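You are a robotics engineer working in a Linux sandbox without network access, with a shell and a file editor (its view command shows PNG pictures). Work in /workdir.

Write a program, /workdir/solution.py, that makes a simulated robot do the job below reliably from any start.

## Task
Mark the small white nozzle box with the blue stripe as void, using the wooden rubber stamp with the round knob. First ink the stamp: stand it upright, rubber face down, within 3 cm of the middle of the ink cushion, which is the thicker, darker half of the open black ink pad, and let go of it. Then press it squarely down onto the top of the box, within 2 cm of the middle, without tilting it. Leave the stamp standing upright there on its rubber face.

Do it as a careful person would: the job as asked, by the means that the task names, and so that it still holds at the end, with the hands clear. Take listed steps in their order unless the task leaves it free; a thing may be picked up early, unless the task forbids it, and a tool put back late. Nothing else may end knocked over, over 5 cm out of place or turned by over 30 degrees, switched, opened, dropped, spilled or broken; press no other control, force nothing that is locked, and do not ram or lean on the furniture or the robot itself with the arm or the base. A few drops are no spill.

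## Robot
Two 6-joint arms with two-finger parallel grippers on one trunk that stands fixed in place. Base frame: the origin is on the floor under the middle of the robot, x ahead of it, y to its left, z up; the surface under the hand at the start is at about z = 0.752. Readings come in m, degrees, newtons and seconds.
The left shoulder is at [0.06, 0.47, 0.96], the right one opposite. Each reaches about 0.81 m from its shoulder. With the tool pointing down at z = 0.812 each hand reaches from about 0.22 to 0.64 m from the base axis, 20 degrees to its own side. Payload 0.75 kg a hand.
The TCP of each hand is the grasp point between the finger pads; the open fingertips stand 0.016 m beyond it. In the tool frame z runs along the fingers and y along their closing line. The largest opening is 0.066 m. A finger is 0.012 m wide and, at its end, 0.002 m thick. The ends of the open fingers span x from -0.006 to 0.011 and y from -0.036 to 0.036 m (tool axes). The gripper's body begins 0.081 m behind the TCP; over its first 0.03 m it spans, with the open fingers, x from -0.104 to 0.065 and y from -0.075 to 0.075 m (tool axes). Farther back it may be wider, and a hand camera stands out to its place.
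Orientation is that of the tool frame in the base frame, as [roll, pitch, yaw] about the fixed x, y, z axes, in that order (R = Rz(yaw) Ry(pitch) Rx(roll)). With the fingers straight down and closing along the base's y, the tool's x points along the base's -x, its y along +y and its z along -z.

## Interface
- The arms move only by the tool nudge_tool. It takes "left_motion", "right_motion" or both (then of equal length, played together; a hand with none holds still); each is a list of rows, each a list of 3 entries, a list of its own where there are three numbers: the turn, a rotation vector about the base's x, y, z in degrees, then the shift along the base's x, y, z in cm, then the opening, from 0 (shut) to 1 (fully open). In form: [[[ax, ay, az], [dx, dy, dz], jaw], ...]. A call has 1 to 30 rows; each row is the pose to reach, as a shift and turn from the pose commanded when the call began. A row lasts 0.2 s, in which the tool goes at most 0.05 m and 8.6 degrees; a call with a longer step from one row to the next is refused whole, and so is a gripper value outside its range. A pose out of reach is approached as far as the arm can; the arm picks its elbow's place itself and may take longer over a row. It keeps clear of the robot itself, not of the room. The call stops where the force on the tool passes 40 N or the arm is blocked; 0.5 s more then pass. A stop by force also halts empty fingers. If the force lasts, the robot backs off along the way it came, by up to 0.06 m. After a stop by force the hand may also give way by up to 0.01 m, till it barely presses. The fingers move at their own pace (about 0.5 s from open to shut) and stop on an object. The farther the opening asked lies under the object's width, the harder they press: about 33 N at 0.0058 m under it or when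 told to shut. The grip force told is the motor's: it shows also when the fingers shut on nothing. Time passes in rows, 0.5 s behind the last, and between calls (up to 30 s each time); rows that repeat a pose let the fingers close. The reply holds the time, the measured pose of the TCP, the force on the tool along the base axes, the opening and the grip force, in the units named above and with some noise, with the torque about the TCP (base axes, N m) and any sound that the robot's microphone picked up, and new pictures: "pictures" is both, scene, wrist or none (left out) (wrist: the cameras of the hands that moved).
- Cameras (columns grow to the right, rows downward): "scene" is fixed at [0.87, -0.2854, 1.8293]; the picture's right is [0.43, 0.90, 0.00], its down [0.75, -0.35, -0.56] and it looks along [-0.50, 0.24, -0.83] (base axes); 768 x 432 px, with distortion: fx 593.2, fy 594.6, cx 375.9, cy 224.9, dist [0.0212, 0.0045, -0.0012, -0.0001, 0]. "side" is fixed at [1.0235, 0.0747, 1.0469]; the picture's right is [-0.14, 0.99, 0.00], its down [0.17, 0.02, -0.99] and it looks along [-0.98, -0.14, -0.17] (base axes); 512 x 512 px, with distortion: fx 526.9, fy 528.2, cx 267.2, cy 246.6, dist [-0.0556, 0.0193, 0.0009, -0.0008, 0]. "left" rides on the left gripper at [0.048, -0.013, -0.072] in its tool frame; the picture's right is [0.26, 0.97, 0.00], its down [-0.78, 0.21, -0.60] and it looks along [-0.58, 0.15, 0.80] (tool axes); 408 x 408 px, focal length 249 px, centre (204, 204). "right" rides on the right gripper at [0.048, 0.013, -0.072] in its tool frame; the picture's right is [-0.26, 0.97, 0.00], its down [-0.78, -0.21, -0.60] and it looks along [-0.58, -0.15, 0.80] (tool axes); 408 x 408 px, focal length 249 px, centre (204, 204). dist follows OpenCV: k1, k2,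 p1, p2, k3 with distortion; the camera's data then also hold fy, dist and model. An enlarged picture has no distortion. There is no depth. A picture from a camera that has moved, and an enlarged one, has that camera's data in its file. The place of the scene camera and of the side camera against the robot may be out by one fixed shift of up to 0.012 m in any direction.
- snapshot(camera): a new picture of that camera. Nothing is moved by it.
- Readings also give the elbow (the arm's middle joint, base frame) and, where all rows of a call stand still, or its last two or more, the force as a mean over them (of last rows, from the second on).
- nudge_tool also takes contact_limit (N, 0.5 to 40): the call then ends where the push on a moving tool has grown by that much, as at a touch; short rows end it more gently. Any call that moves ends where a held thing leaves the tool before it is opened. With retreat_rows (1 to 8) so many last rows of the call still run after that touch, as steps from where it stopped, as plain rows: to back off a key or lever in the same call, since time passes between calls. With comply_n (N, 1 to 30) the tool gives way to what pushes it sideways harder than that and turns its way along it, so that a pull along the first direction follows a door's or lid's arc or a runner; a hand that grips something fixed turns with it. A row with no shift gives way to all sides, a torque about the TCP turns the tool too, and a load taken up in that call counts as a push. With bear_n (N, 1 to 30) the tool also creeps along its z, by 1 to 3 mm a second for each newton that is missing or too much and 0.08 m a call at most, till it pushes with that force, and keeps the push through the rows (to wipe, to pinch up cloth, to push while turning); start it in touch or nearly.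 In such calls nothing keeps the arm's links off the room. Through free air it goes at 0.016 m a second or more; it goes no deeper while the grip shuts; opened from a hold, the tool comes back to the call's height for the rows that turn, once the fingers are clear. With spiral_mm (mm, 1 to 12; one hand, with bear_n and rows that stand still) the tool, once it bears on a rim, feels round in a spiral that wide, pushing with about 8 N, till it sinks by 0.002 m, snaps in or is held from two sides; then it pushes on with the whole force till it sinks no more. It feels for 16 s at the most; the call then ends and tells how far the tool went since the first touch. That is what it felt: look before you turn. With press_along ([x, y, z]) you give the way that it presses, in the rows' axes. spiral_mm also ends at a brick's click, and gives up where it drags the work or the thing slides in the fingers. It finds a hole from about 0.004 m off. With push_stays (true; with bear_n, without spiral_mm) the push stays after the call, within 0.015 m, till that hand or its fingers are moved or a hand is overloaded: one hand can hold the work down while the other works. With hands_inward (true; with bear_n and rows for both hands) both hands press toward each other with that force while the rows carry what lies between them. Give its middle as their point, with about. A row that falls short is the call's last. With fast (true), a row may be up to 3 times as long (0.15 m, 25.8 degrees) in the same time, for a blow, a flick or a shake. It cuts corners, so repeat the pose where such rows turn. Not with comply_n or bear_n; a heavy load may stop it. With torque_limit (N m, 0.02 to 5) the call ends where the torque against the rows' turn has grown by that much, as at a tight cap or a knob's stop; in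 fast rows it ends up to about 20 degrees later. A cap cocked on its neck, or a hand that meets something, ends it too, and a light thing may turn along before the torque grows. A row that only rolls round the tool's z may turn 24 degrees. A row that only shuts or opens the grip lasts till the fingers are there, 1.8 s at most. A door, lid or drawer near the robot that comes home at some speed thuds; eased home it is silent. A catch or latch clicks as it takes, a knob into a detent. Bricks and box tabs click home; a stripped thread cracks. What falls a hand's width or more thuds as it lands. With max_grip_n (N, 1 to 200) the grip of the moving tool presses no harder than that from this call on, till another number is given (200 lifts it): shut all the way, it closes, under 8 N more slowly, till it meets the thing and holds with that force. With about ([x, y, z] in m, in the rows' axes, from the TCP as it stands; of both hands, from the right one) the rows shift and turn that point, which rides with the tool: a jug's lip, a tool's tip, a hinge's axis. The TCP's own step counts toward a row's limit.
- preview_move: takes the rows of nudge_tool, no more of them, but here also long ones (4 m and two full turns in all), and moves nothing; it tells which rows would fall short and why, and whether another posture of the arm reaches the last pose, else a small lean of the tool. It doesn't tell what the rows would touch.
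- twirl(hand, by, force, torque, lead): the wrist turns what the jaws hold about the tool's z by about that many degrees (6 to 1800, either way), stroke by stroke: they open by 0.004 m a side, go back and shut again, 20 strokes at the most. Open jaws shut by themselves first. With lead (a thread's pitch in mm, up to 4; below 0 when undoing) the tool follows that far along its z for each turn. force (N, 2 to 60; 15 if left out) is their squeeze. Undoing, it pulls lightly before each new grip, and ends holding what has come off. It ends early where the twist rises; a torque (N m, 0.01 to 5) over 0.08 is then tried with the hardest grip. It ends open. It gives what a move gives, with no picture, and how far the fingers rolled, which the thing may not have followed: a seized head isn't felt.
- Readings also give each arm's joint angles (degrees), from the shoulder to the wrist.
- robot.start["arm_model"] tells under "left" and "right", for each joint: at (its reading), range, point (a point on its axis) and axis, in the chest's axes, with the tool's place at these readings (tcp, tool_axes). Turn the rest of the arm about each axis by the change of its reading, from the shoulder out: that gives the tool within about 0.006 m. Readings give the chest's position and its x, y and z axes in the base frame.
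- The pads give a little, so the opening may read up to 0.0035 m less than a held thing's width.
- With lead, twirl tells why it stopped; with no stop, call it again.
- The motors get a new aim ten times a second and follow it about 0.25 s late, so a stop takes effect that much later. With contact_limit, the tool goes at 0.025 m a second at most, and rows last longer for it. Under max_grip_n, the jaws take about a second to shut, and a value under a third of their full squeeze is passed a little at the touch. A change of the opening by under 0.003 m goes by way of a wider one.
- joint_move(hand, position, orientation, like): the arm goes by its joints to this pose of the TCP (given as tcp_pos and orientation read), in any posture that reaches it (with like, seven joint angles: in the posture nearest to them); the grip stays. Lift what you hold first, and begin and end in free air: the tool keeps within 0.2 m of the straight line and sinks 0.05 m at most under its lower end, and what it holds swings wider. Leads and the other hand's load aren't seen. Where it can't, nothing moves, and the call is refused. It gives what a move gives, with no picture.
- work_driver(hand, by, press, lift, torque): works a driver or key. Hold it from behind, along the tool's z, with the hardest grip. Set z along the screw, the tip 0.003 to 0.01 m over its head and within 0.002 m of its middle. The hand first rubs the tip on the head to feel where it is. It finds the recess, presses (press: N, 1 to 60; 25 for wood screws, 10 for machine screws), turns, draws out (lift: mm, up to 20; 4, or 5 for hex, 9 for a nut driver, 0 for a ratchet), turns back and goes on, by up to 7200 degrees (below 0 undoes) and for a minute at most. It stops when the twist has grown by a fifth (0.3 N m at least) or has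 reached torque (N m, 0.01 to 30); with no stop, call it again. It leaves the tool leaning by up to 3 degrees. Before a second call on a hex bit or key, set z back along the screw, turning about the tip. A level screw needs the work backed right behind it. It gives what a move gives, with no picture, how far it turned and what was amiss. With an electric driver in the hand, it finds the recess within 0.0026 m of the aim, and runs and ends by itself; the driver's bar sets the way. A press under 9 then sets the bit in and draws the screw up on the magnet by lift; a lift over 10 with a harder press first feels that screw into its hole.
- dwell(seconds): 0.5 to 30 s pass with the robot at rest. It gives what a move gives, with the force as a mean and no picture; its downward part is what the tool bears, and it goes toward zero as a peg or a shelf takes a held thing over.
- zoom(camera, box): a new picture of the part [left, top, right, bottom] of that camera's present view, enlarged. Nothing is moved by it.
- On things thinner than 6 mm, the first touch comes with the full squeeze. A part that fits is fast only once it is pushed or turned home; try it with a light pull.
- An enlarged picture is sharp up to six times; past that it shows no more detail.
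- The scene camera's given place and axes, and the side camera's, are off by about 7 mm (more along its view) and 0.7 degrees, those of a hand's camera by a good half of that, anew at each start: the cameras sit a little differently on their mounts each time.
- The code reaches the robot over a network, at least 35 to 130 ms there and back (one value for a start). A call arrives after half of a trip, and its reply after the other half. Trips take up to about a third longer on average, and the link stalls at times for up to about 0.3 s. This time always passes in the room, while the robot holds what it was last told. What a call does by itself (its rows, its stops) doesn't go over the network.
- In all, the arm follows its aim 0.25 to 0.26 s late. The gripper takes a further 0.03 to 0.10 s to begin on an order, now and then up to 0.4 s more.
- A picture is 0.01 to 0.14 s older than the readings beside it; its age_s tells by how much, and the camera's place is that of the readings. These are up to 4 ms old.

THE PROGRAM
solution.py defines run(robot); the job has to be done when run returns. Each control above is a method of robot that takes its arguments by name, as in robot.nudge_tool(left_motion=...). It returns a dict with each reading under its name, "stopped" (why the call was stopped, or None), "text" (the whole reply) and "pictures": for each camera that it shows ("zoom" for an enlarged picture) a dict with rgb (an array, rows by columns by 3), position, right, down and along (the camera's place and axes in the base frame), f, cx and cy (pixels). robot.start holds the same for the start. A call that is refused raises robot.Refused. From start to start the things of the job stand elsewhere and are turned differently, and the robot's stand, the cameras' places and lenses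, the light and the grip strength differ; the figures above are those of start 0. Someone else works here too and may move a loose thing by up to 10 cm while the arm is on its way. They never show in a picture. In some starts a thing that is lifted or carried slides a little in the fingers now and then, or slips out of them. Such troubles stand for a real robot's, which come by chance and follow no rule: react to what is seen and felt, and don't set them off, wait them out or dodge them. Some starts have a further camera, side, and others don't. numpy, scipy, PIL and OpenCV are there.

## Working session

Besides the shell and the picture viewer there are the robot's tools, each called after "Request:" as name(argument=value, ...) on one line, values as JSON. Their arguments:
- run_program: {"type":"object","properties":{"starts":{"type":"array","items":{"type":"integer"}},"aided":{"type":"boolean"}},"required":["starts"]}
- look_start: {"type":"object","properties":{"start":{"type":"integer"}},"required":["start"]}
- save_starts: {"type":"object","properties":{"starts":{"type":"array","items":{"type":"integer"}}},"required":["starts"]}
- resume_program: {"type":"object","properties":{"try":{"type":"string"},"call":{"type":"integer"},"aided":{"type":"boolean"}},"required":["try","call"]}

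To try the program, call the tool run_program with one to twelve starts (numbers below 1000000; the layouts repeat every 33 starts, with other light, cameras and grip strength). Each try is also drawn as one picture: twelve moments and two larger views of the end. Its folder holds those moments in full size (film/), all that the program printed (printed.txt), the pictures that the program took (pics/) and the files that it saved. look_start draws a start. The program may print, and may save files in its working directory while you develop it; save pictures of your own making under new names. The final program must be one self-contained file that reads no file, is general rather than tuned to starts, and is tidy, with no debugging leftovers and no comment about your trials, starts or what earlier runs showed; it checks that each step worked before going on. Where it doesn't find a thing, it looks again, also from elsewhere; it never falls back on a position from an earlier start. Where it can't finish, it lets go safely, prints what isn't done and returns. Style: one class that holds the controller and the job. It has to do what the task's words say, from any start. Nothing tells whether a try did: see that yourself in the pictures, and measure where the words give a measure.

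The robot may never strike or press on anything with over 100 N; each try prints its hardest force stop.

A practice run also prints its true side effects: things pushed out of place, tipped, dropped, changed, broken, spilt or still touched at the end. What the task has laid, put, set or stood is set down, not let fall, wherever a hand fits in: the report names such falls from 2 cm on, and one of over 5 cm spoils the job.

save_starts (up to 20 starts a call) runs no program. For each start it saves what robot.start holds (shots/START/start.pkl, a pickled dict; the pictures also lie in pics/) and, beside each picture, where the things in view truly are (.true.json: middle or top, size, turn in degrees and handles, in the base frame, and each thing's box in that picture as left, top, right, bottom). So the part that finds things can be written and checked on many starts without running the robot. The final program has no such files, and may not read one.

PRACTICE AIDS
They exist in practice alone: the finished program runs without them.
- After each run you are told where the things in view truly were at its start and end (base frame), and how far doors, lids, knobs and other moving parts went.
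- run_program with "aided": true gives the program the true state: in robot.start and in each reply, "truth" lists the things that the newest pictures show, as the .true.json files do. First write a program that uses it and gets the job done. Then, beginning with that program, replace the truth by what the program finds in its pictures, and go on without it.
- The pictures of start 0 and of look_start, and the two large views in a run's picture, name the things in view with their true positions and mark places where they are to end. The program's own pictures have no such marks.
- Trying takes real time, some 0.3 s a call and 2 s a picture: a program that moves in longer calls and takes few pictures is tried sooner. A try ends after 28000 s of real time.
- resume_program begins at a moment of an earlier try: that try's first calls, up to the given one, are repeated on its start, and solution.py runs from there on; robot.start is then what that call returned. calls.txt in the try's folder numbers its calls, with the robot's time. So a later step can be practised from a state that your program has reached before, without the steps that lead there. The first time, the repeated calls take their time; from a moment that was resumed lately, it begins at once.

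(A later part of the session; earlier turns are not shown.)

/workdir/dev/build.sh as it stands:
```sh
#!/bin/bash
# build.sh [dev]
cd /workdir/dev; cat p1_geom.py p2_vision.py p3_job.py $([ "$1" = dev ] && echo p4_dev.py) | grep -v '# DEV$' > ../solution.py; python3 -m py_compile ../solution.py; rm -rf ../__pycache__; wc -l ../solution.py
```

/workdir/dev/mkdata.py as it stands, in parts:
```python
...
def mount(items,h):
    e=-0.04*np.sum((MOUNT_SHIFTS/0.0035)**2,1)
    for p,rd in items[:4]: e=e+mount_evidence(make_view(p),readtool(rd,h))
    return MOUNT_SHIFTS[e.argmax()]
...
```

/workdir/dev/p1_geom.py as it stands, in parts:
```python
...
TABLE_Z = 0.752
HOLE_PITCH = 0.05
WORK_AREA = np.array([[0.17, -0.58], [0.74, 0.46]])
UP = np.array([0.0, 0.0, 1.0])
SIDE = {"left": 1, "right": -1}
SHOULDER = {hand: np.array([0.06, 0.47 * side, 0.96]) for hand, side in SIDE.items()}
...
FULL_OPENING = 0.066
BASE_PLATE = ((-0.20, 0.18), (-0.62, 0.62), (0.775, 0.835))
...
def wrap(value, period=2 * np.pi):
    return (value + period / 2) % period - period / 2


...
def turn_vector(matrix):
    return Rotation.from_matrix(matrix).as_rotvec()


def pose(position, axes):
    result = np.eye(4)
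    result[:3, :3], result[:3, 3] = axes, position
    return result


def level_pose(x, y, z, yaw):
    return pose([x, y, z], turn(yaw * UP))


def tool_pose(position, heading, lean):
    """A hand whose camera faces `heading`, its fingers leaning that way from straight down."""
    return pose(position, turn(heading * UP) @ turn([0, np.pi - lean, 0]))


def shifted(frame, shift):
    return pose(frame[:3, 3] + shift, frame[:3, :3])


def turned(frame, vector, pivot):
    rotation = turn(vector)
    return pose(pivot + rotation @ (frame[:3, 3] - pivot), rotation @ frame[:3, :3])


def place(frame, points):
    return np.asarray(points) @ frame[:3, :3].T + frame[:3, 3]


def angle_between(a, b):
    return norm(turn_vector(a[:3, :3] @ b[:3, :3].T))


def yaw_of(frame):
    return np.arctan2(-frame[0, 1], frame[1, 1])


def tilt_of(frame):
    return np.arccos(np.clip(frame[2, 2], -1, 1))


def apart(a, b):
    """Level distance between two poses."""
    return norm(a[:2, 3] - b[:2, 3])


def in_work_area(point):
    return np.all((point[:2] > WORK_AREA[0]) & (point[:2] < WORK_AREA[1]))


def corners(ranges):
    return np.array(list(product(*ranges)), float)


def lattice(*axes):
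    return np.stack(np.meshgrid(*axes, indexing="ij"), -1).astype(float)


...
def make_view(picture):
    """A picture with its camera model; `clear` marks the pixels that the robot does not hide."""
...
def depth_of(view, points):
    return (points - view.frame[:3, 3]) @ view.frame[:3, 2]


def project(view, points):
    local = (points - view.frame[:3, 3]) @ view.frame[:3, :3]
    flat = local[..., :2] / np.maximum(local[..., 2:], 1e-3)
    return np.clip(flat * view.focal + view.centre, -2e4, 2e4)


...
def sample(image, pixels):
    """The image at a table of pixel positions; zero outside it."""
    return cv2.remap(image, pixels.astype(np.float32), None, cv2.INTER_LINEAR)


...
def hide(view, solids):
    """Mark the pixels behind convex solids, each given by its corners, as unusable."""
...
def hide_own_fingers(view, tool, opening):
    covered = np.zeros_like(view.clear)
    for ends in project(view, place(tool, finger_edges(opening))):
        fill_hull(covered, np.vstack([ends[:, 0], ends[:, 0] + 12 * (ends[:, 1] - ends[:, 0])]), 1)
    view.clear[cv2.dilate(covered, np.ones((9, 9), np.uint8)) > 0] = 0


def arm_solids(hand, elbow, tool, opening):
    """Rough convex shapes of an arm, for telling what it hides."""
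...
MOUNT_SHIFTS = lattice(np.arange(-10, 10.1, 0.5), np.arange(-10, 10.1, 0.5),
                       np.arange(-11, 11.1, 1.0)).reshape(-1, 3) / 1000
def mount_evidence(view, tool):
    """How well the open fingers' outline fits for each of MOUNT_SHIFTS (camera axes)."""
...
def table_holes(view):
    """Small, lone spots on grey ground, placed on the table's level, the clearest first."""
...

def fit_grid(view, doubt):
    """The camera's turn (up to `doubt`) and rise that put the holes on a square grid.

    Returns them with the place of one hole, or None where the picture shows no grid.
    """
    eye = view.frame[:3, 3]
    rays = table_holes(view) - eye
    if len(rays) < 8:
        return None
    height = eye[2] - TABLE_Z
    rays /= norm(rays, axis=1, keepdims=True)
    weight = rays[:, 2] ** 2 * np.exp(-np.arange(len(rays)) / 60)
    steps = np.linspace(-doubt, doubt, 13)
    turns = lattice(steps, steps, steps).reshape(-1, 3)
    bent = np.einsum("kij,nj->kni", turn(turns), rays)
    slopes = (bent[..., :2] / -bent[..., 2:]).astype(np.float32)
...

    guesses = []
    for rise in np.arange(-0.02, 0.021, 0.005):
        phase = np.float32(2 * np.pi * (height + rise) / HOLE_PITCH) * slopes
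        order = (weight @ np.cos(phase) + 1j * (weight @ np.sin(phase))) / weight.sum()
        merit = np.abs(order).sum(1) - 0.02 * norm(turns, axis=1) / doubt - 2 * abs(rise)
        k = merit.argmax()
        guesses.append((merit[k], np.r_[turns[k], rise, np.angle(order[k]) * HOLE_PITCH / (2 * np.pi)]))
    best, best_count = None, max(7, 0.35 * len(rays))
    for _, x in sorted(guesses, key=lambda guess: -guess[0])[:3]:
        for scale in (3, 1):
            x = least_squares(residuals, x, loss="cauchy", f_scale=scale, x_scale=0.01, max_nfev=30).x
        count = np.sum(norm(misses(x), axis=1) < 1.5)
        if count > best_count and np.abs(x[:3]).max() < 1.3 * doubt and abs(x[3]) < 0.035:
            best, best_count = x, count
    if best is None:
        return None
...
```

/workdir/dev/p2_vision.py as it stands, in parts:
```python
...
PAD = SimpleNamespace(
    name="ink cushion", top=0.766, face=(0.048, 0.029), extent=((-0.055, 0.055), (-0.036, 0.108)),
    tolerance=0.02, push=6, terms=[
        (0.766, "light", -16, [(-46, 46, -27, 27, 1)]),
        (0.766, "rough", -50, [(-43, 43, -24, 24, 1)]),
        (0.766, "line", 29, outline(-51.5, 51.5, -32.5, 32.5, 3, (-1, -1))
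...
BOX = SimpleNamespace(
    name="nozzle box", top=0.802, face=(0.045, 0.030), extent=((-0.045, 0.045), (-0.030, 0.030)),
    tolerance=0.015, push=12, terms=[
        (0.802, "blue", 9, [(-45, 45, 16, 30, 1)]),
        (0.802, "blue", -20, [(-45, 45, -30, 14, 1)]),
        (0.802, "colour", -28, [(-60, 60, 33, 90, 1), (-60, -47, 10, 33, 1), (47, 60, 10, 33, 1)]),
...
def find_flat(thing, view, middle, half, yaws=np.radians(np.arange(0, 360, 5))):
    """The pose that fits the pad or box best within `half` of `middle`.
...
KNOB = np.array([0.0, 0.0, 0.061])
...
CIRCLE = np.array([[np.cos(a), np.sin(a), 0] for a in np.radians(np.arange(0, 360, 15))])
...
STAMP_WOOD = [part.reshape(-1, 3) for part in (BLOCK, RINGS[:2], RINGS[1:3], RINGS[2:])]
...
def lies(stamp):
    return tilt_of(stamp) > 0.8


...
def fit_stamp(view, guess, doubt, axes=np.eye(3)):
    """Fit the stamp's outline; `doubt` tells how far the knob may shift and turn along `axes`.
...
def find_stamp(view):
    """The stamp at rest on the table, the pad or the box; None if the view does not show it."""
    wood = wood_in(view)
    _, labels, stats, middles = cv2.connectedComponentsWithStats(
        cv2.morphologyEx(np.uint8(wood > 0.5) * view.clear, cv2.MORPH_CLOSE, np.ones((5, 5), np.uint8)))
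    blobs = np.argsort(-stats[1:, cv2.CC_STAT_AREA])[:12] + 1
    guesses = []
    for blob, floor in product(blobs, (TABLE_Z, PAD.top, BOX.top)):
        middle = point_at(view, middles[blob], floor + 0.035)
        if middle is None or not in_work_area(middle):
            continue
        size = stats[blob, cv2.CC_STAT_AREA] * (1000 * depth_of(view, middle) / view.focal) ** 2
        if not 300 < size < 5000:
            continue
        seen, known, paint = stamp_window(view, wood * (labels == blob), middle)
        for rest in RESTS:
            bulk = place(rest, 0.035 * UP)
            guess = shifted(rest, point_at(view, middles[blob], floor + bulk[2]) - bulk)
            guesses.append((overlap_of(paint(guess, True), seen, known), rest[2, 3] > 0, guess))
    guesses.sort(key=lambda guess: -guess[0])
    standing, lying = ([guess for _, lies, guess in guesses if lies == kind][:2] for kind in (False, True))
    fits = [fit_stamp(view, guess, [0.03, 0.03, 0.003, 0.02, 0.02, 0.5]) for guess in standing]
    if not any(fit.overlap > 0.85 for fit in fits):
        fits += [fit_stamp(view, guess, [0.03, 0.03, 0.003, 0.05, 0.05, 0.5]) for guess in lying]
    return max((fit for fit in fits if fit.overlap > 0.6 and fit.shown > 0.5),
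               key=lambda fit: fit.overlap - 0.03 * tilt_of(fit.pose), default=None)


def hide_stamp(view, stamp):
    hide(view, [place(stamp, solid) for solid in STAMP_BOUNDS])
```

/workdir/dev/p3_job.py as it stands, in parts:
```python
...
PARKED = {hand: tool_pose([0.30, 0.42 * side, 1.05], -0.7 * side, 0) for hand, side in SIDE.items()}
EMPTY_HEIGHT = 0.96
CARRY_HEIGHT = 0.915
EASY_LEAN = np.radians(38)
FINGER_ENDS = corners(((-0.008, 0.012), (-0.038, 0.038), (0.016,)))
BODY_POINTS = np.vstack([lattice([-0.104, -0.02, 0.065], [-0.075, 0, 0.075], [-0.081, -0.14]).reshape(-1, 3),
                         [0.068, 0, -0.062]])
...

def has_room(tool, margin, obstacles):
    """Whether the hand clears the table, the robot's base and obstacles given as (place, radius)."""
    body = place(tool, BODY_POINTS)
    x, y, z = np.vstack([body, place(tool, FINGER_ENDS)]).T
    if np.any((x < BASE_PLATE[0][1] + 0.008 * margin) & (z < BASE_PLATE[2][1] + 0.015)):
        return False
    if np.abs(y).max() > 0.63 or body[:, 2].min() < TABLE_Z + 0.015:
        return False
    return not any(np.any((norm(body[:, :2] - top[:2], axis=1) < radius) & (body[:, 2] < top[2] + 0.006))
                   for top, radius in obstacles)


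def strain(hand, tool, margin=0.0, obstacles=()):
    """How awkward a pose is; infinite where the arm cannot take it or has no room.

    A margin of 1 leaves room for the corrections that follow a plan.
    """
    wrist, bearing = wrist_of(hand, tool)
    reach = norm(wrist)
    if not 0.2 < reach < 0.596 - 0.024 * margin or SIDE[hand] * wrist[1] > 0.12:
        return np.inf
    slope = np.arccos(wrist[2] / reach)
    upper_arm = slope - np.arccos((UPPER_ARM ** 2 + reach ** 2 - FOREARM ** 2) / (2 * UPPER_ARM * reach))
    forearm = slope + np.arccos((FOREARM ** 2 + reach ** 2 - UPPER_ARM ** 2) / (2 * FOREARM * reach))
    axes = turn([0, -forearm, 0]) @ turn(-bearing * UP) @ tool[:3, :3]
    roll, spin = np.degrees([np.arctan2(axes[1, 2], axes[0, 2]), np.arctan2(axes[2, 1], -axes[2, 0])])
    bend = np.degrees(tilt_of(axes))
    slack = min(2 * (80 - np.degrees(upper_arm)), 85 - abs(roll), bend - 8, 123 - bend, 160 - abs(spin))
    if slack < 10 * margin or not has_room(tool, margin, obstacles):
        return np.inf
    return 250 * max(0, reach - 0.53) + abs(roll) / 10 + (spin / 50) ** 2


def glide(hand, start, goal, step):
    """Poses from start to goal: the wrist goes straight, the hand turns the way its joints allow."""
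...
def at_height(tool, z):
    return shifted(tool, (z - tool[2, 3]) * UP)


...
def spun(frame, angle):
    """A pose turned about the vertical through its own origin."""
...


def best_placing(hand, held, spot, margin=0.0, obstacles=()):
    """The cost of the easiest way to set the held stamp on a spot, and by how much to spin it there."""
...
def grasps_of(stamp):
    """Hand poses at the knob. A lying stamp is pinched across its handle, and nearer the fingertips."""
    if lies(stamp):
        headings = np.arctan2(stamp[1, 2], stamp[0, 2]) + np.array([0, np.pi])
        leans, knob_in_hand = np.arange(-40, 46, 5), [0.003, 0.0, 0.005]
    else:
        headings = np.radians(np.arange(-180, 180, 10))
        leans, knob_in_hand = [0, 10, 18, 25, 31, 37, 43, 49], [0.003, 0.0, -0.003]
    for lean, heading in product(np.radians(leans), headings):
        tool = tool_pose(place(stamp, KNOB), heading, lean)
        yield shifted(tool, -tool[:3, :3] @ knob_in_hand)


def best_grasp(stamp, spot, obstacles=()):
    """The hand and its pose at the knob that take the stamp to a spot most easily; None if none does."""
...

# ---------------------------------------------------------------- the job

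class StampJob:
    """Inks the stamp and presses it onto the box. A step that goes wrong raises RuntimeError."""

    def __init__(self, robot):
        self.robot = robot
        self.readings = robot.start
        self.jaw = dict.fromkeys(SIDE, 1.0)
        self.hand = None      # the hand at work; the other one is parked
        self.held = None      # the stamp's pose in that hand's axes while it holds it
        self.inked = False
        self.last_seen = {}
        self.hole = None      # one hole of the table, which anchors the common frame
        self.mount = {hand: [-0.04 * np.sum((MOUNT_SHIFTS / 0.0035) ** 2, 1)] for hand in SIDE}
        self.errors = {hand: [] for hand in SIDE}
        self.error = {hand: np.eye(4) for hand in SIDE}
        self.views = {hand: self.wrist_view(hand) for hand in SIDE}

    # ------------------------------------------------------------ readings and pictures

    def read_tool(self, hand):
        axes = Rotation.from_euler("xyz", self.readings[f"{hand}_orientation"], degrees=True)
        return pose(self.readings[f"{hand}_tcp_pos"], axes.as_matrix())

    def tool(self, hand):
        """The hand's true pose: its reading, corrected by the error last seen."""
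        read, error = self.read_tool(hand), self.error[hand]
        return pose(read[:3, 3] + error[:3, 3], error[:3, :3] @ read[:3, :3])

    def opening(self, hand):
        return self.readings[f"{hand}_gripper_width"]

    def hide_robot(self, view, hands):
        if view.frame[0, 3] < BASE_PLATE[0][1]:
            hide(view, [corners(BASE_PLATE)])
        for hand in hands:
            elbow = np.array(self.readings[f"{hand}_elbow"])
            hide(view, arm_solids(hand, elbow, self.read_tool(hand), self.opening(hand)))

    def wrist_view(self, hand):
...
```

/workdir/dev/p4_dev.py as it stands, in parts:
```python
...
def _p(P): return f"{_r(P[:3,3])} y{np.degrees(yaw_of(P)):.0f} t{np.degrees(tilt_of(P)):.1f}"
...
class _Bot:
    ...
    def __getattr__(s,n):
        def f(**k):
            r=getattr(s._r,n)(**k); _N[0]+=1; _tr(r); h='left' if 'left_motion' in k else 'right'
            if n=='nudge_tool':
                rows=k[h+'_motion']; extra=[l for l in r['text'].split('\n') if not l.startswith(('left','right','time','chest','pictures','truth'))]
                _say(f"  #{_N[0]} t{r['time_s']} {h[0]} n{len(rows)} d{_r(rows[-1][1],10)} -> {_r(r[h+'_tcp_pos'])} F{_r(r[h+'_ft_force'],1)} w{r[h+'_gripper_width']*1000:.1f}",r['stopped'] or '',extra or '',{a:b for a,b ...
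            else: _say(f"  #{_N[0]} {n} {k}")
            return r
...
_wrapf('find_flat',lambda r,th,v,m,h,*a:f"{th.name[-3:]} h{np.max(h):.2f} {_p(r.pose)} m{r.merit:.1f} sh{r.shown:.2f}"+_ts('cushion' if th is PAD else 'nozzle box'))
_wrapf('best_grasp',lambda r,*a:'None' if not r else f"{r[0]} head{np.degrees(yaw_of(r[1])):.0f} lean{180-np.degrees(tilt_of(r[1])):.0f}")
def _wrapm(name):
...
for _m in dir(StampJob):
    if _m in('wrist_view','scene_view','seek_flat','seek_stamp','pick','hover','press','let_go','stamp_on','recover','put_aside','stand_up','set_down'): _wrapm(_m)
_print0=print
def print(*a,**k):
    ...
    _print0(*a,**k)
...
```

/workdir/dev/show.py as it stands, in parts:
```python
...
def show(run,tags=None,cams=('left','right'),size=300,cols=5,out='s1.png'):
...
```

View /workdir/dev/s1.png

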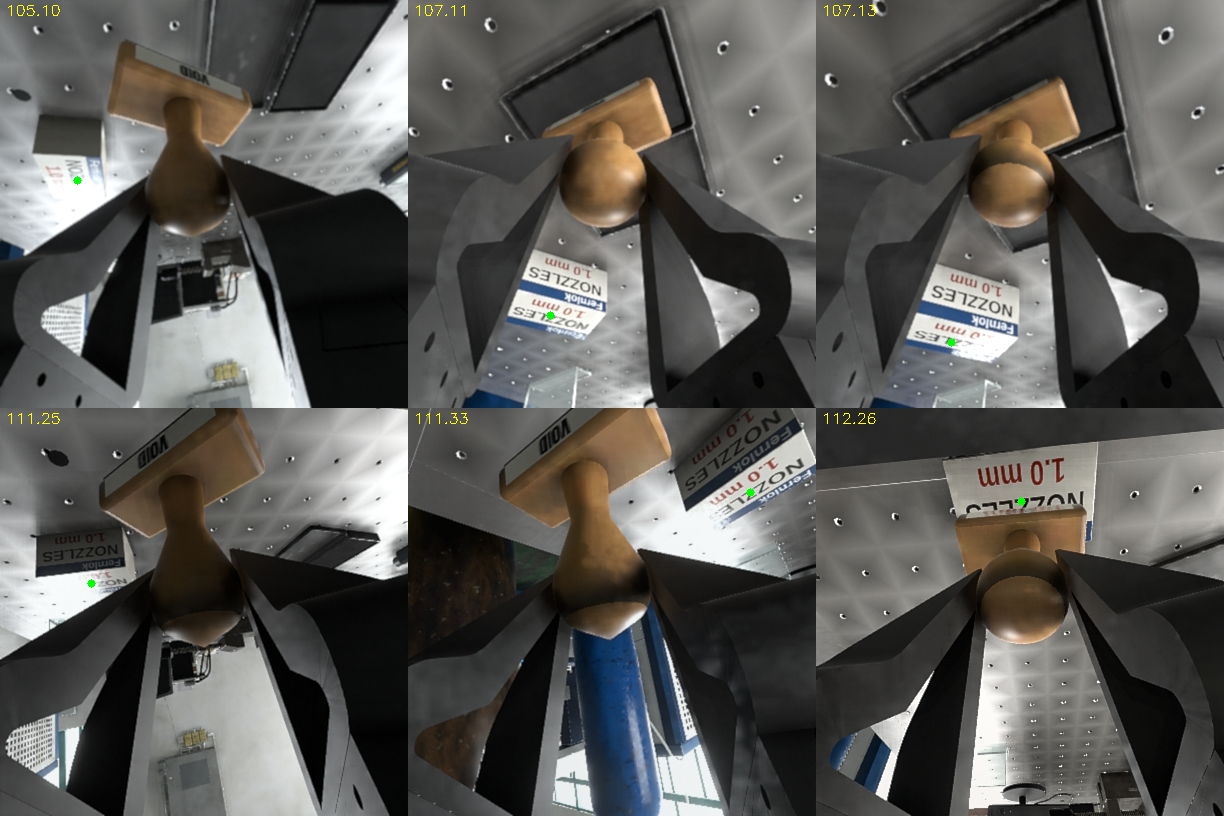

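```bash
cd /workdir/dev
python3 - <<'E'
s=open('p3_job.py').read()
a=s.index('def has_room'); b=s.index('def strain')
s=s[:a]+'''def has_room(tool, margin, box):
    """Whether the hand keeps over the table and clears it, the robot's base and the box (if known)."""
    body = place(tool, BODY_POINTS)
    x, y, z = np.vstack([body, place(tool, FINGER_ENDS)]).T
    on_base = (x < BASE_PLATE[0][1] + 0.008 * margin) & (z < BASE_PLATE[2][1] + 0.015)
    floor = PAD.top if box is None else np.where(norm(body[:, :2] - box[:2, 3], axis=1) < 0.095, BOX.top, PAD.top)
    return not on_base.any() and np.abs(y).max() < 0.63 and np.all(body[:, 2] > floor + 0.005)


'''+s[b:]
s=s.replace('obstacles=()','box=None').replace('obstacles','box').replace('[0, 10, 18, 25, 31, 37, 43, 49]','[0, 10, 18, 25, 31, 37, 43, 49, 55]')
a=s.index('# ---------------------------------------------------------------- the job')
s=s[:a]+'''# ---------------------------------------------------------------- the job

STEPS = (PAD, BOX)
ROUNDS = 10
MIDDLE = np.array([0.33, 0.0, TABLE_Z])
SEARCH_POINTS = lattice([0.30, 0.52], [0.0, -0.2, -0.4, 0.18, 0.34], [TABLE_Z]).reshape(-1, 3)
AROUND = np.vstack([np.zeros(3), 0.07 * CIRCLE[::6]])


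class StampJob:
    """Inks the stamp and presses it onto the box. A step that goes wrong raises RuntimeError."""

    def __init__(self, robot):
        self.robot = robot
        self.readings = robot.start
        self.to_do = list(STEPS)
        self.jaw = dict.fromkeys(SIDE, 1.0)
        self.hand = None          # the hand at work; the other one is parked
        self.held = None          # the stamp's pose in that hand's axes while it holds it
        self.origin = None        # where the held stamp was taken from
        self.last_seen = {}       # poses by name
        self.hard_to_see = set()  # names of things that were not made out past the held stamp
        self.hole = None          # one hole of the table, which anchors the common frame
        self.mount = {hand: [-0.04 * np.sum((MOUNT_SHIFTS / 0.0035) ** 2, 1)] for hand in SIDE}
        self.errors = {hand: [] for hand in SIDE}
        self.error = {hand: np.eye(4) for hand in SIDE}
        self.views = {hand: self.wrist_view(hand) for hand in SIDE}

    # ------------------------------------------------------------ readings and pictures

    def read_tool(self, hand):
        axes = Rotation.from_euler("xyz", self.readings[f"{hand}_orientation"], degrees=True)
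        return pose(self.readings[f"{hand}_tcp_pos"], axes.as_matrix())

    def tool(self, hand):
        """The hand's true pose: its reading, corrected by the error last seen."""
        read, error = self.read_tool(hand), self.error[hand]
        return pose(read[:3, 3] + error[:3, 3], error[:3, :3] @ read[:3, :3])

    def opening(self, hand):
        return self.readings[f"{hand}_gripper_width"]

    def hide_robot(self, view, hands):
        if view.frame[0, 3] < BASE_PLATE[0][1]:
            hide(view, [corners(BASE_PLATE)])
        for hand in hands:
            elbow = np.array(self.readings[f"{hand}_elbow"])
            hide(view, arm_solids(hand, elbow, self.read_tool(hand), self.opening(hand)))

    def wrist_view(self, hand):
        """The hand's newest picture in the common frame; it also tells the error of the hand's reading."""
        view, read = make_view(self.readings["pictures"][hand]), self.read_tool(hand)
        if self.opening(hand) > FULL_OPENING - 0.002 and len(self.mount[hand]) < 5:
            self.mount[hand].append(mount_evidence(view, read))
        view.frame = shifted(view.frame, view.frame[:3, :3] @ MOUNT_SHIFTS[sum(self.mount[hand]).argmax()])
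        view.mount = inv(read) @ view.frame
        hide_own_fingers(view, read, self.opening(hand))
        self.hide_robot(view, set(SIDE) - {hand})

        # The error changes with the arm's posture, so begin from that of the nearest one seen.
        joints = np.array(self.readings[f"{hand}_joint angles"])
        known = self.errors[hand]
        gap, self.error[hand] = min(((norm(posture - joints), error) for posture, error in reversed(known)),
                                    key=lambda pair: pair[0], default=(np.inf, np.eye(4)))
        view.frame = self.tool(hand) @ view.mount
        view.grid = fit_grid(view, np.radians(6 if known else 9), least=18 if gap < 20 else 8)
        if view.grid:
            self.hole = view.grid.hole if self.hole is None else self.hole
            shift = np.append(wrap(self.hole - view.grid.hole, HOLE_PITCH), view.grid.rise)
            view.frame = shifted(turned(view.frame, view.grid.turn, view.frame[:3, 3]), shift)
            true = view.frame @ inv(view.mount)
            self.error[hand] = pose(true[:3, 3] - read[:3, 3], true[:3, :3] @ read[:3, :3].T)
            known.append((joints, self.error[hand]))
        return view

    def scene_view(self):
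        """The work area as the fixed camera sees it, good to a few centimetres."""
        whole = make_view(self.robot.start["pictures"]["scene"])
        pixels = project(whole, corners((*WORK_AREA.T, (TABLE_Z, TABLE_Z + 0.1))))
        box = np.clip([pixels.min(0), pixels.max(0)], 0, whole.clear.shape[::-1]).astype(int)
        view = make_view(self.robot.zoom(camera="scene", box=box.ravel().tolist())["pictures"]["zoom"])
        self.hide_robot(view, SIDE)
        return view

    def look(self):
        """A picture from the working hand. A held stamp is measured in it and then masked."""
        self.stay(1, pictures="wrist")
        view = self.views[self.hand] = self.wrist_view(self.hand)
        if self.held is not None:
            self.measure_hold(view)
            hide_stamp(view, self.tool(self.hand) @ self.held)
        return view

    def measure_hold(self, view):
        """Follow the stamp if it has slid or swung between the pads."""
        tool, doubt = self.tool(self.hand), [0.004, 0.0005, 0.004, 0.08, 0.08, 0.08]
        for swing in (0, -0.4, 0.4):
            guess = turned(self.held, [0, swing, 0], place(self.held, KNOB))
            fit = fit_stamp(view, tool @ guess, doubt, tool[:3, :3])
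            if fit.overlap > 0.7:
                held = inv(tool) @ fit.pose
                if norm(held[:3, 3] - self.held[:3, 3]) > 0.003 or angle_between(held, self.held) > 0.05:
                    self.held = held
                return

    # ------------------------------------------------------------ motion

    def send(self, rows, **options):
        self.readings = self.robot.nudge_tool(**{f"{self.hand}_motion": rows}, **options)
        if self.held is not None and self.opening(self.hand) < 0.01:
            self.held, self.to_do = None, list(STEPS)
            self.last_seen["stamp"] = at_height(self.tool(self.hand), TABLE_Z)
            raise RuntimeError("the stamp left the fingers")
        if self.readings["stopped"]:
            raise RuntimeError(f"the {self.hand} hand was {self.readings['stopped']}")

    def stay(self, count, **options):
        self.send([[[0, 0, 0], [0, 0, 0], self.jaw[self.hand]]] * count, **options)

    def grip(self, jaw):
        if jaw != self.jaw[self.hand]:
            self.jaw[self.hand] = jaw
            self.stay(3)

    def move(self, goal, tolerance=np.inf):
        """Go to a true pose; as the joints lag and stick, go again while it is missed by over `tolerance`."""
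        error = self.error[self.hand]
        aim = pose(goal[:3, 3] - error[:3, 3], error[:3, :3].T @ goal[:3, :3])
        for _ in range(4):
            path = glide(self.hand, self.read_tool(self.hand), aim, 0.035 if self.held is None else 0.022)
            for first in range(0, len(path) - 1, 28):
                start, *poses = path[first:first + 29]
                rows = [[np.degrees(turn_vector(tool[:3, :3] @ start[:3, :3].T)).tolist(),
                         (100 * (tool[:3, 3] - start[:3, 3])).tolist(), self.jaw[self.hand]] for tool in poses]
                self.send(rows + rows[-1:] * 2)
            if self.miss(goal) < tolerance:
                return

    def miss(self, goal):
        """How far the hand is from a pose; a turn counts by what it moves the stamp's face."""
        tool = self.tool(self.hand)
        return max(norm(tool[:3, 3] - goal[:3, 3]), 0.08 * angle_between(tool, goal))

    def rise(self):
        """Go straight up to where the hand and its load clear everything on the table."""
        tool, height = self.tool(self.hand), EMPTY_HEIGHT if self.held is None else CARRY_HEIGHT
        if tool[2, 3] < height - 0.02:
            self.move(at_height(tool, height), 0.015)

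    def use(self, hand):
        """Make a hand (or none) the working one, parking the one that worked before."""
        if self.hand not in (None, hand):
            self.rise()
            self.move(PARKED[self.hand])
        self.hand = hand

    # ------------------------------------------------------------ finding things

    def face(self, point):
        """Bring the working hand to where its camera sees a point well, if it can. A held stamp stays upright."""
        view = self.views[self.hand]
        blank = SimpleNamespace(**{**vars(view), "frame": view.mount, "clear": np.ones_like(view.clear)})
        hide_own_fingers(blank, np.eye(4), self.opening(self.hand))
        bearing = np.arctan2(*(point - SHOULDER[self.hand])[1::-1])
        if self.held is None:
            height = EMPTY_HEIGHT
            stances = [tool_pose(np.zeros(3), bearing, lean) for lean in np.radians([-10, 0, 10, 20, 30])]
        else:
            hide_stamp(blank, self.held)
            height, upright = CARRY_HEIGHT, inv(self.held)
            stances = [spun(upright, bearing - yaw_of(upright) + aside) for aside in np.radians(range(-60, 61, 20))]
        room = cv2.distanceTransform(np.pad(blank.clear, 1), cv2.DIST_L2, 3)[1:-1, 1:-1]
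        span = np.arange(-0.3, 0.301, 0.02)
        places = lattice(point[0] + span, point[1] + span, [height])[:, :, 0]
        options = []
        for stance in stances:
            local = (point - places) @ stance[:3, :3]
            free = sample(room, project(blank, local)) / view.focal * depth_of(blank, local)
            worth = np.minimum(free, 0.085) - 0.3 * norm(local - view.mount[:3, 3], axis=-1)
            fit = (free > 0.01) & in_work_area(places, margin=0.03)
            options += [(value, pose(position, stance[:3, :3])) for value, position in zip(worth[fit], places[fit])]
        for _, goal in sorted(options, key=lambda option: -option[0]):
            if strain(self.hand, goal, 0.8) < 16:
                self.rise()
                self.move(goal, 0.02)
                return True
        return False

    def seek(self, name, find):
        """Find a thing with an empty hand's camera; returns its pose and the view that showed it.

        It is sought where it was, then where the fixed camera shows it, then all over the table.
        `find(view, middle, half)` gives a sighting or None.
        """
        def places():
            if name in self.last_seen:
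                yield self.last_seen[name][:3, 3]
            self.use(None)
            hint = find(self.scene_view(), WORK_AREA.mean(0), np.ptp(WORK_AREA, axis=0) / 2)
            if hint:
                yield hint.pose[:3, 3]
            yield from SEARCH_POINTS

        for point in places():
            for _ in range(3):
                self.use("left" if point[1] > 0.05 else "right")
                if not self.face(point):
                    break
                view = self.look()
                sighting = find(view, point[:2], 0.15)
                if sighting and sighting.sure:
                    self.last_seen[name] = sighting.pose
                    return sighting.pose, view
                if not sighting or norm(sighting.pose[:2, 3] - point[:2]) < 0.015:
                    break
                point = sighting.pose[:3, 3]
        raise RuntimeError(f"the {name} was not found")

    def seek_flat(self, thing):
        def find(view, middle, half):
            sighting = find_flat(thing, view, middle, half)
            expected = norm(sighting.pose[:2, 3] - middle) < 0.02
            sighting.sure = sighting.merit > (4.5 if expected else 7.5) and sighting.shown > 0.7
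            return sighting if sighting.merit > 3 and in_work_area(sighting.pose[:3, 3]) else None

        return self.seek(thing.name, find)[0]

    def seek_stamp(self):
        def find(view, *_):
            sighting = find_stamp(view)
            if sighting:
                sighting.sure = sighting.overlap > 0.72 and sighting.shown > 0.85
            return sighting

        return self.seek("stamp", find)

    def free_spots(self):
        """Bare places in the middle of the table: where a hole and its eight neighbours all show."""
        cells = set()
        for hand in SIDE:
            self.use(hand)
            if self.face(MIDDLE) and self.look().grid:
                steps = (table_holes(self.views[hand])[:, :2] - self.hole) / HOLE_PITCH
                cells |= {tuple(np.round(step)) for step in steps if norm(wrap(step, 1)) < 0.12}
        bare = [self.hole + HOLE_PITCH * np.array([i, j]) for i, j in cells
                if cells >= set(product((i - 1, i, i + 1), (j - 1, j, j + 1)))]
        bare.sort(key=lambda point: norm(point - MIDDLE[:2]))
        return [level_pose(*point, TABLE_Z, 0) for point in bare[:8]]

    def glance(self, thing, spot):
        """Look past the held stamp: the thing at its spot, unless it shows clearly better elsewhere."""
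        view = self.look()
        here = find_flat(thing, view, spot[:2, 3], 0.012, yaw_of(spot) + np.radians([-5, 0, 5]))
        best = find_flat(thing, view, spot[:2, 3], 0.13)
        seen = best if best.merit > max(5, here.merit + 3) else here
        seen.moved = seen is best
        return seen

    def find_again(self, thing, spot):
        """Where a thing is now, seen with the stamp in hand from one side after another."""
        for aside in AROUND:
            if self.face(spot[:3, 3] + aside):
                seen = self.glance(thing, spot)
                if seen.merit > (7.5 if seen.moved else 4.5) and seen.shown > 0.5:
                    self.last_seen[thing.name] = seen.pose
                    return seen.pose
        self.hard_to_see.add(thing.name)
        raise RuntimeError(f"the {thing.name} was not seen past the stamp")

    # ------------------------------------------------------------ handling the stamp

    def plan(self, stamp, spot):
        return best_grasp(stamp, spot, self.last_seen.get(BOX.name))

    def pick(self, grasp, stamp):
        """Come down on the knob in stages, aiming anew at each, shut the fingers on it and lift it."""
        def goal(distance):
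            return shifted(grasp.tool, place(stamp, KNOB) - knob - distance * grasp.tool[:3, 2])

        knob = place(stamp, KNOB)
        self.use(grasp.hand)
        self.rise()
        self.move(at_height(goal(0.10), EMPTY_HEIGHT))
        for distance, tolerance in ((0.10, 0.02), (0.04, 0.006), (0.0, 0.003)):
            for _ in range(4):
                self.move(goal(distance), tolerance)
                view = self.look()
                fit = fit_stamp(view, stamp, [0.02, 0.02, 0.006, 0.03, 0.03, 0.2])
                if fit.overlap < 0.7:
                    fit = find_stamp(view)
                if fit is None or apart(fit.pose, stamp) > 0.025 or abs(tilt_of(fit.pose) - tilt_of(stamp)) > 0.3:
                    raise RuntimeError("the stamp is no longer where it was")
                stamp = fit.pose
                if self.miss(goal(distance)) < 1.2 * tolerance:
                    break
            if self.miss(goal(distance)) > tolerance + 0.008:
                raise RuntimeError("the hand does not get to the knob")
        self.grip(0.0)
        if not 0.018 < self.opening(self.hand) < 0.036:
            raise RuntimeError("the fingers did not shut on the knob")
        held = inv(self.tool(self.hand)) @ stamp
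        self.held, self.origin = shifted(held, place(held, KNOB) * [0, -1, 0]), stamp
        self.look()
        self.rise()

    def hover(self, spot, thing=None, wary=False):
        """Lower the stamp to just over a spot; if that is on a thing, keep aiming at the thing.

        Returns the spot as last seen, or None if the hand is wary and the thing seems to have gone.
        """
        def goal(gap):
            return shifted(aim @ inv(self.held), spot[:3, 3] - aim[:3, 3] + gap * UP)

        _, skew = best_placing(self.hand, self.held, spot, box=self.last_seen.get(BOX.name))
        if skew is None:
            raise RuntimeError("the place is out of reach with this hold")
        aim = spun(spot, skew)
        self.rise()
        self.move(at_height(goal(0), CARRY_HEIGHT), 0.015)
        for gap, tolerance in ((0.035, 0.008), (0.012, 0.003)):
            for _ in range(4):
                self.move(goal(gap), tolerance)
                if thing is None:
                    self.look()
                else:
                    seen = self.glance(thing, spot)
                    if wary and (seen.moved or seen.merit < -1.5):
                        return None
                    if seen.merit > 5 and not seen.moved:
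                        spot = seen.pose
                if self.miss(goal(gap)) < 1.3 * tolerance:
                    break
        return spot

    def press(self, force):
        """Bear straight down on the stamp; returns its pose."""
        self.stay(15, bear_n=force, press_along=[0, 0, -1])
        self.look()
        self.last_seen["stamp"] = self.tool(self.hand) @ self.held
        return self.last_seen["stamp"]

    def let_go(self):
        """Open the fingers and draw them off the knob."""
        self.held = None
        self.grip(1.0)
        tool = self.tool(self.hand)
        if tool[2, 3] < CARRY_HEIGHT - 0.02:
            self.move(shifted(tool, -0.07 * tool[:3, 2]), 0.02)
        self.rise()

    def set_down(self, spot):
        self.hover(spot)
        self.press(5)
        self.let_go()

    # ------------------------------------------------------------ the steps

    def stand_up(self, stamp):
        """Stand a fallen stamp on a bare place or, if no hand can, lay it there with its knob toward the robot."""
        self.to_do = list(STEPS)
        self.seek_flat(BOX)
        spots = self.free_spots()
        lying = spun(stamp, np.pi - np.arctan2(stamp[1, 2], stamp[0, 2]))
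        bulk = np.append(place(lying, 0.035 * UP)[:2], place(lying, np.vstack(STAMP_WOOD))[:, 2].min())
        for spot in spots + [shifted(lying, spot[:3, 3] - bulk) for spot in spots]:
            grasp = self.plan(stamp, spot)
            if grasp:
                self.pick(grasp, stamp)
                self.set_down(spot)
                return
        raise RuntimeError("no hand can right the fallen stamp")

    def relay(self, stamp, target, lean):
        """Stand the stamp on a bare place halfway, if that lets the hands lean less; tells whether it did."""
        for spot in self.free_spots():
            there, onward = self.plan(stamp, spot), self.plan(spot, target)
            if there and onward and max(there.lean, onward.lean) < lean - 0.15:
                self.pick(there, stamp)
                self.set_down(spot)
                return True
        return False

    def stamp_on(self, thing, spot):
        """Press the held stamp onto a thing, following that if it is moved, let go, and check the outcome."""
        for wary in (True, True, False):
            if thing.name not in self.hard_to_see:
                spot = self.find_again(thing, spot)
            reached = self.hover(spot, thing, wary)
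            if reached is not None:
                break
        if abs(self.press(thing.push)[2, 3] - thing.top) > 0.018:
            raise RuntimeError(f"the stamp did not come to rest on the {thing.name}")
        self.let_go()

        stamp, view = self.seek_stamp()
        hide_stamp(view, stamp)
        seen = find_flat(thing, view, stamp[:2, 3], 0.12)
        spot = seen.pose if seen.merit > 6 else reached
        if apart(stamp, spot) > thing.tolerance or tilt_of(stamp) > 0.15 or abs(stamp[2, 3] - thing.top) > 0.01:
            raise RuntimeError(f"the stamp does not stand on the middle of the {thing.name}")
        self.to_do.remove(thing)

    def empty_hand(self):
        """After a setback, put a held stamp back where it came from and draw the hand clear."""
        if self.held is not None:
            self.set_down(self.origin)
        elif self.hand:
            self.let_go()

    def advance(self):
        """Handle the stamp once, in the way that the job needs next."""
        self.empty_hand()
        thing = self.to_do[0]
        spot = self.seek_flat(thing)
        stamp, _ = self.seek_stamp()
        if lies(stamp):
            self.stand_up(stamp)
            return
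        grasp = self.plan(stamp, spot)
        # An inked stamp would mark the table, so it is stood there only if there is no other way.
        awkward = grasp is None or (thing is PAD and grasp.lean > EASY_LEAN)
        if awkward and self.relay(stamp, spot, grasp.lean if grasp else np.inf):
            return
        if grasp is None:
            raise RuntimeError(f"the hands cannot bring the stamp to the {thing.name}")
        self.pick(grasp, stamp)
        self.stamp_on(thing, spot)

    def lower_here(self):
        """Set the stamp down right under the hand."""
        for _ in range(3):
            self.press(5)
        self.let_go()

    def attempt(self, step, *arguments):
        try:
            step(*arguments)
        except (RuntimeError, self.robot.Refused) as trouble:
            print(f"Setback: {trouble}")

    def run(self):
        for hand in (*SIDE, None):
            self.attempt(self.use, hand)
        for _ in range(ROUNDS):
            if self.to_do:
                self.attempt(self.advance)
        self.attempt(self.empty_hand)
        if self.held is not None:
            self.attempt(self.lower_here)
        self.attempt(self.use, None)
        for thing in self.to_do:
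            print(f"Not done: the stamp has not been pressed onto the {thing.name}.")


def run(robot):
    StampJob(robot).run()
'''
open('p3_job.py','w').write(s)

s=open('p1_geom.py').read()
s=s.replace('''def in_work_area(point):
    return np.all((point[:2] > WORK_AREA[0]) & (point[:2] < WORK_AREA[1]))''','''def in_work_area(points, margin=0.0):
    return np.all((points[..., :2] > WORK_AREA[0] + margin) & (points[..., :2] < WORK_AREA[1] - margin), axis=-1)''')
s=s.replace('WORK_AREA = np.array([[0.17, -0.58], [0.74, 0.46]])','WORK_AREA = np.array([[0.17, -0.55], [0.73, 0.45]])')
s=s.replace('def fit_grid(view, doubt):','def fit_grid(view, doubt, least):').replace('Returns them with the place of one hole, or None where the picture shows no grid.','Returns them with the place of one hole, or None if fewer than `least` holes fit.').replace('if len(rays) < 8:','if len(rays) < least:').replace('max(7, 0.35 * len(rays))','max(least - 1, 0.35 * len(rays))')
open('p1_geom.py','w').write(s)

s=open('p2_vision.py').read()
s=s.replace(''' extent=((-0.055, 0.055), (-0.036, 0.108)),
    tolerance''',''' tolerance''').replace(''' extent=((-0.045, 0.045), (-0.030, 0.030)),
    tolerance''',''' tolerance''')
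s=s.replace('''    return max((fit for fit in fits if fit.overlap > 0.6 and fit.shown > 0.5),
               key=lambda fit: fit.overlap - 0.03 * tilt_of(fit.pose), default=None)
''','''    best = max((fit for fit in fits if fit.overlap > 0.5 and fit.shown > 0.5),
               key=lambda fit: fit.overlap - 0.03 * tilt_of(fit.pose), default=None)
    if best and best.overlap < 0.83:
        propped = fit_stamp(view, best.pose, [0.03, 0.03, 0.008, 0.3, 0.3, 0.5])
        best = propped if propped.overlap > best.overlap + 0.04 else best
    return best if best and best.overlap > 0.6 else None
''').replace('"""The stamp at rest on the table, the pad or the box; None if the view does not show it."""','"""The stamp at rest on the table, the pad or the box, or propped on a rim; None if it does not show."""')
open('p2_vision.py','w').write(s)

s=open('p4_dev.py').read()
s=s.replace("""f"{r[0]} head{np.degrees(yaw_of(r[1])):.0f} lean{180-np.degrees(tilt_of(r[1])):.0f}")""","""f"{r.hand} head{np.degrees(yaw_of(r.tool)):.0f} lean{np.degrees(r.lean):.0f} to {_p(a[1])}")""")
s=s.replace("'recover','put_aside',","'advance','relay','find_again','free_spots','lower_here',")
s=s.replace("""[l for l in r['text'].split('\\n') if not l.startswith(('left','right','time','chest','pictures','truth'))]""","""[l for l in r['text'].split('\\n') if not l.startswith(('left','right','time','chest','pictures','truth','stops so','stopped'))]""")
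open('p4_dev.py','w').write(s)
E
grep -n "to_do.remove\|SimpleNamespace($" p2_vision.py p3_job.py; ./build.sh dev; cat tr.log; pgrep -fa train.py | head -1
```

```text
p2_vision.py:15:PAD = SimpleNamespace(
p2_vision.py:25:BOX = SimpleNamespace(
p3_job.py:520:        self.to_do.remove(thing)
1147 ../solution.py
276
406
```

Request:
run_program(starts=[169,144,117,139])

```text
start 169: the program ran to its end; ended at 267 s after 115 calls; force stops 0; side effects: none; picture: runs/011_start169/film.png
truly, at the start (base frame, m): rubber stamp middle [0.313, 0.189, 0.791], turned -90.0 degrees; ink pad top [0.53, -0.071, 0.766], turned 52.0 degrees; nozzle box middle [0.411, -0.289, 0.777], turned -75.0 degrees; probe switch middle [0.39, 0.22, 0.789], turned to -0.0 degrees (shut 0.0, open 60.0); ink pad middle [0.502, -0.048, 0.76], turned 52.0 degrees; laser height probe middle [0.446, 0.22, 0.767], turned 0.0 degrees; clear spatter guard middle [0.767, -0.4, 0.787], turned -90.0 degrees
truly, at the end (base frame, m): rubber stamp middle [0.415, -0.287, 0.841], turned -85.0 degrees; ink pad top [0.531, -0.071, 0.766], turned 52.0 degrees; nozzle box middle [0.411, -0.289, 0.777], turned -75.0 degrees; probe switch middle [0.39, 0.22, 0.789], turned to -0.0 degrees (shut 0.0, open 60.0); laser height probe middle [0.446, 0.22, 0.767], turned 0.0 degrees
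truly, parts that move: probe switch turns from 0 (shut) to 60 (open) degrees: -0 at the start, -0 to -0 on the way, -0 at the end; RUN key slides from 0 (shut) to 2 (open) mm: -0 at the start, -0 to -0 on the way, -0 at the end; REC key slides from 0 (shut) to 2 (open) mm: -0 at the start, -0 to -0 on the way, -0 at the end; SPEED key slides from 0 (shut) to 2 (open) mm: -0 at the start, -0 to -0 on the way, -0 at the end; X plus key slides from 0 (shut) to 2 (open) mm: -0 at the start, -0 to -0 on the way, -0 at the end; pendant stop button slides from 0 (shut) to 6 (open) mm: 0 at the start, 0 to 0 on the way, 0 at the end; RESET key slides from 0 (shut) to 2 (open) mm: -0 at the start, -0 to -0 on the way, -0 at the end; X minus key slides from 0 (shut) to 2 (open) mm: -0 at the start, -0 to -0 on the way, -0 at the end
calls 115 views 41 cpu 61

start 144: the program ran to its end; ended at 299 s after 117 calls; force stops 0; side effects: none; picture: runs/011_start144/film.png
truly, at the start (base frame, m): rubber stamp middle [0.301, 0.033, 0.791], turned -90.0 degrees; ink pad top [0.444, 0.099, 0.766], turned 169.0 degrees; nozzle box middle [0.397, -0.279, 0.777], turned -84.0 degrees; ink pad middle [0.437, 0.064, 0.76], turned 169.0 degrees; probe switch middle [0.351, 0.27, 0.789], turned to -0.0 degrees (shut 0.0, open 60.0); laser height probe middle [0.407, 0.27, 0.767], turned 0.0 degrees; clear spatter guard middle [0.667, -0.35, 0.787], turned -90.0 degrees
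truly, at the end (base frame, m): rubber stamp middle [0.399, -0.279, 0.841], turned 94.0 degrees; ink pad top [0.444, 0.099, 0.766], turned 169.0 degrees; nozzle box middle [0.397, -0.279, 0.777], turned -84.0 degrees; probe switch middle [0.351, 0.27, 0.789], turned to -0.0 degrees (shut 0.0, open 60.0); laser height probe middle [0.407, 0.27, 0.767], turned 0.0 degrees
truly, parts that move: probe switch turns from 0 (shut) to 60 (open) degrees: -0 at the start, -0 to -0 on the way, -0 at the end; pendant stop button slides from 0 (shut) to 6 (open) mm: 0 at the start, 0 to 0 on the way, 0 at the end; HOLD key slides from 0 (shut) to 2 (open) mm: -0 at the start, -0 to -0 on the way, -0 at the end; RUN key slides from 0 (shut) to 2 (open) mm: -0 at the start, -0 to -0 on the way, -0 at the end; GAS key slides from 0 (shut) to 2 (open) mm: -0 at the start, -0 to -0 on the way, -0 at the end; pendant enabling button slides from 0 (shut) to 3 (open) mm: -0 at the start, -0 to -0 on the way, -0 at the end; CLEAR key slides from 0 (shut) to 2 (open) mm: -0 at the start, -0 to -0 on the way, -0 at the end; REC key slides from 0 (shut) to 2 (open) mm: -0 at the start, -0 to -0 on the way, -0 at the end
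Setback: the nozzle box was not seen past the stamp
calls 117 views 41 cpu 60

start 117: the program ran to its end; ended at 257 s after 104 calls; force stops 0; side effects: none; picture: runs/011_start117/film.png
truly, at the start (base frame, m): rubber stamp middle [0.399, 0.079, 0.791], turned -90.0 degrees; ink pad top [0.615, -0.041, 0.766], turned 143.0 degrees; nozzle box middle [0.417, -0.201, 0.777], turned -149.0 degrees; probe switch middle [0.575, 0.22, 0.789], turned to -0.0 degrees (shut 0.0, open 60.0); ink pad middle [0.593, -0.07, 0.76], turned 143.0 degrees; laser height probe middle [0.63, 0.22, 0.767], turned 0.0 degrees; pendant stop button middle [0.56, 0.371, 0.836], slid to 0.0 (shut 0.0, open 0.006); pendant enabling button middle [0.505, 0.395, 0.796], slid to -0.0 (shut 0.0, open 0.003)
truly, at the end (base frame, m): rubber stamp middle [0.423, -0.201, 0.841], turned 32.0 degrees; ink pad top [0.615, -0.041, 0.766], turned 143.0 degrees; nozzle box middle [0.417, -0.201, 0.777], turned -149.0 degrees; GAS key middle [0.453, 0.529, 0.812], slid to -0.0 (shut 0.0, open 0.002); CLEAR key middle [0.436, 0.551, 0.812], slid to -0.0 (shut 0.0, open 0.002); HOLD key middle [0.471, 0.506, 0.812], slid to -0.0 (shut 0.0, open 0.002); RUN key middle [0.488, 0.484, 0.812], slid to -0.0 (shut 0.0, open 0.002); DEL key middle [0.476, 0.547, 0.812], slid to -0.0 (shut 0.0, open 0.002); HOME key middle [0.459, 0.569, 0.812], slid to -0.0 (shut 0.0, open 0.002); REC key middle [0.494, 0.524, 0.812], slid to -0.0 (shut 0.0, open 0.002); pendant enabling button middle [0.505, 0.395, 0.796], slid to -0.0 (shut 0.0, open 0.003); SPEED key middle [0.511, 0.502, 0.812], slid to -0.0 (shut 0.0, open 0.002); pendant stop button middle [0.56, 0.371, 0.836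], slid to 0.0 (shut 0.0, open 0.006); Y plus key middle [0.499, 0.565, 0.812], slid to -0.0 (shut 0.0, open 0.002); Z plus key middle [0.481, 0.587, 0.812], slid to -0.0 (shut 0.0, open 0.002); X plus key middle [0.517, 0.542, 0.812], slid to -0.0 (shut 0.0, open 0.002)
truly, parts that move: probe switch turns from 0 (shut) to 60 (open) degrees: -0 at the start, -0 to -0 on the way, -0 at the end; pendant stop button slides from 0 (shut) to 6 (open) mm: 0 at the start, 0 to 0 on the way, 0 at the end; pendant enabling button slides from 0 (shut) to 3 (open) mm: -0 at the start, -0 to -0 on the way, -0 at the end; GAS key slides from 0 (shut) to 2 (open) mm: -0 at the start, -0 to -0 on the way, -0 at the end; CLEAR key slides from 0 (shut) to 2 (open) mm: -0 at the start, -0 to -0 on the way, -0 at the end; HOLD key slides from 0 (shut) to 2 (open) mm: -0 at the start, -0 to -0 on the way, -0 at the end; RUN key slides from 0 (shut) to 2 (open) mm: -0 at the start, -0 to -0 on the way, -0 at the end; DEL key slides from 0 (shut) to 2 (open) mm: -0 at the start, -0 to -0 on the way, -0 at the end
calls 104 views 38 cpu 70

start 139: the program ran to its end; ended at 183 s after 74 calls; force stops 0; side effects: none; picture: runs/011_start139/film.png
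truly, at the start (base frame, m): rubber stamp middle [0.576, 0.029, 0.791], turned -90.0 degrees; ink pad top [0.447, -0.022, 0.766], turned -168.0 degrees; nozzle box middle [0.53, -0.267, 0.777], turned -16.0 degrees; ink pad middle [0.455, -0.057, 0.76], turned -168.0 degrees; clear spatter guard middle [0.667, -0.4, 0.787], turned -90.0 degrees; probe switch middle [0.56, 0.22, 0.789], turned to -0.0 degrees (shut 0.0, open 60.0); laser height probe middle [0.615, 0.22, 0.767], turned 0.0 degrees; pendant stop button middle [0.56, 0.371, 0.836], slid to 0.0 (shut 0.0, open 0.006); pendant enabling button middle [0.505, 0.395, 0.796], slid to -0.0 (shut 0.0, open 0.003)
truly, at the end (base frame, m): rubber stamp middle [0.533, -0.266, 0.841], turned 176.0 degrees; ink pad top [0.448, -0.022, 0.766], turned -168.0 degrees; nozzle box middle [0.53, -0.267, 0.777], turned -16.0 degrees; GAS key middle [0.453, 0.529, 0.812], slid to -0.0 (shut 0.0, open 0.002); CLEAR key middle [0.436, 0.551, 0.812], slid to -0.0 (shut 0.0, open 0.002); HOLD key middle [0.471, 0.506, 0.812], slid to -0.0 (shut 0.0, open 0.002); RUN key middle [0.488, 0.484, 0.812], slid to -0.0 (shut 0.0, open 0.002); DEL key middle [0.476, 0.547, 0.812], slid to -0.0 (shut 0.0, open 0.002); HOME key middle [0.459, 0.569, 0.812], slid to -0.0 (shut 0.0, open 0.002); REC key middle [0.494, 0.524, 0.812], slid to -0.0 (shut 0.0, open 0.002); pendant enabling button middle [0.505, 0.395, 0.796], slid to -0.0 (shut 0.0, open 0.003); SPEED key middle [0.511, 0.502, 0.812], slid to -0.0 (shut 0.0, open 0.002); pendant stop button middle [0.56, 0.371, 0.836], slid to 0.0 (shut 0.0, open 0.006); Y plus key middle [0.499, 0.565, 0.812], slid to -0.0 (shut 0.0, open 0.002); Z plus key middle [0.481, 0.587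, 0.812], slid to -0.0 (shut 0.0, open 0.002); X plus key middle [0.517, 0.542, 0.812], slid to -0.0 (shut 0.0, open 0.002)
truly, parts that move: probe switch turns from 0 (shut) to 60 (open) degrees: -0 at the start, -0 to -0 on the way, -0 at the end; pendant stop button slides from 0 (shut) to 6 (open) mm: 0 at the start, 0 to 0 on the way, 0 at the end; pendant enabling button slides from 0 (shut) to 3 (open) mm: -0 at the start, -0 to -0 on the way, -0 at the end; GAS key slides from 0 (shut) to 2 (open) mm: -0 at the start, -0 to -0 on the way, -0 at the end; CLEAR key slides from 0 (shut) to 2 (open) mm: -0 at the start, -0 to -0 on the way, -0 at the end; HOLD key slides from 0 (shut) to 2 (open) mm: -0 at the start, -0 to -0 on the way, -0 at the end; RUN key slides from 0 (shut) to 2 (open) mm: -0 at the start, -0 to -0 on the way, -0 at the end; DEL key slides from 0 (shut) to 2 (open) mm: -0 at the start, -0 to -0 on the way, -0 at the end
calls 74 views 27 cpu 40
```

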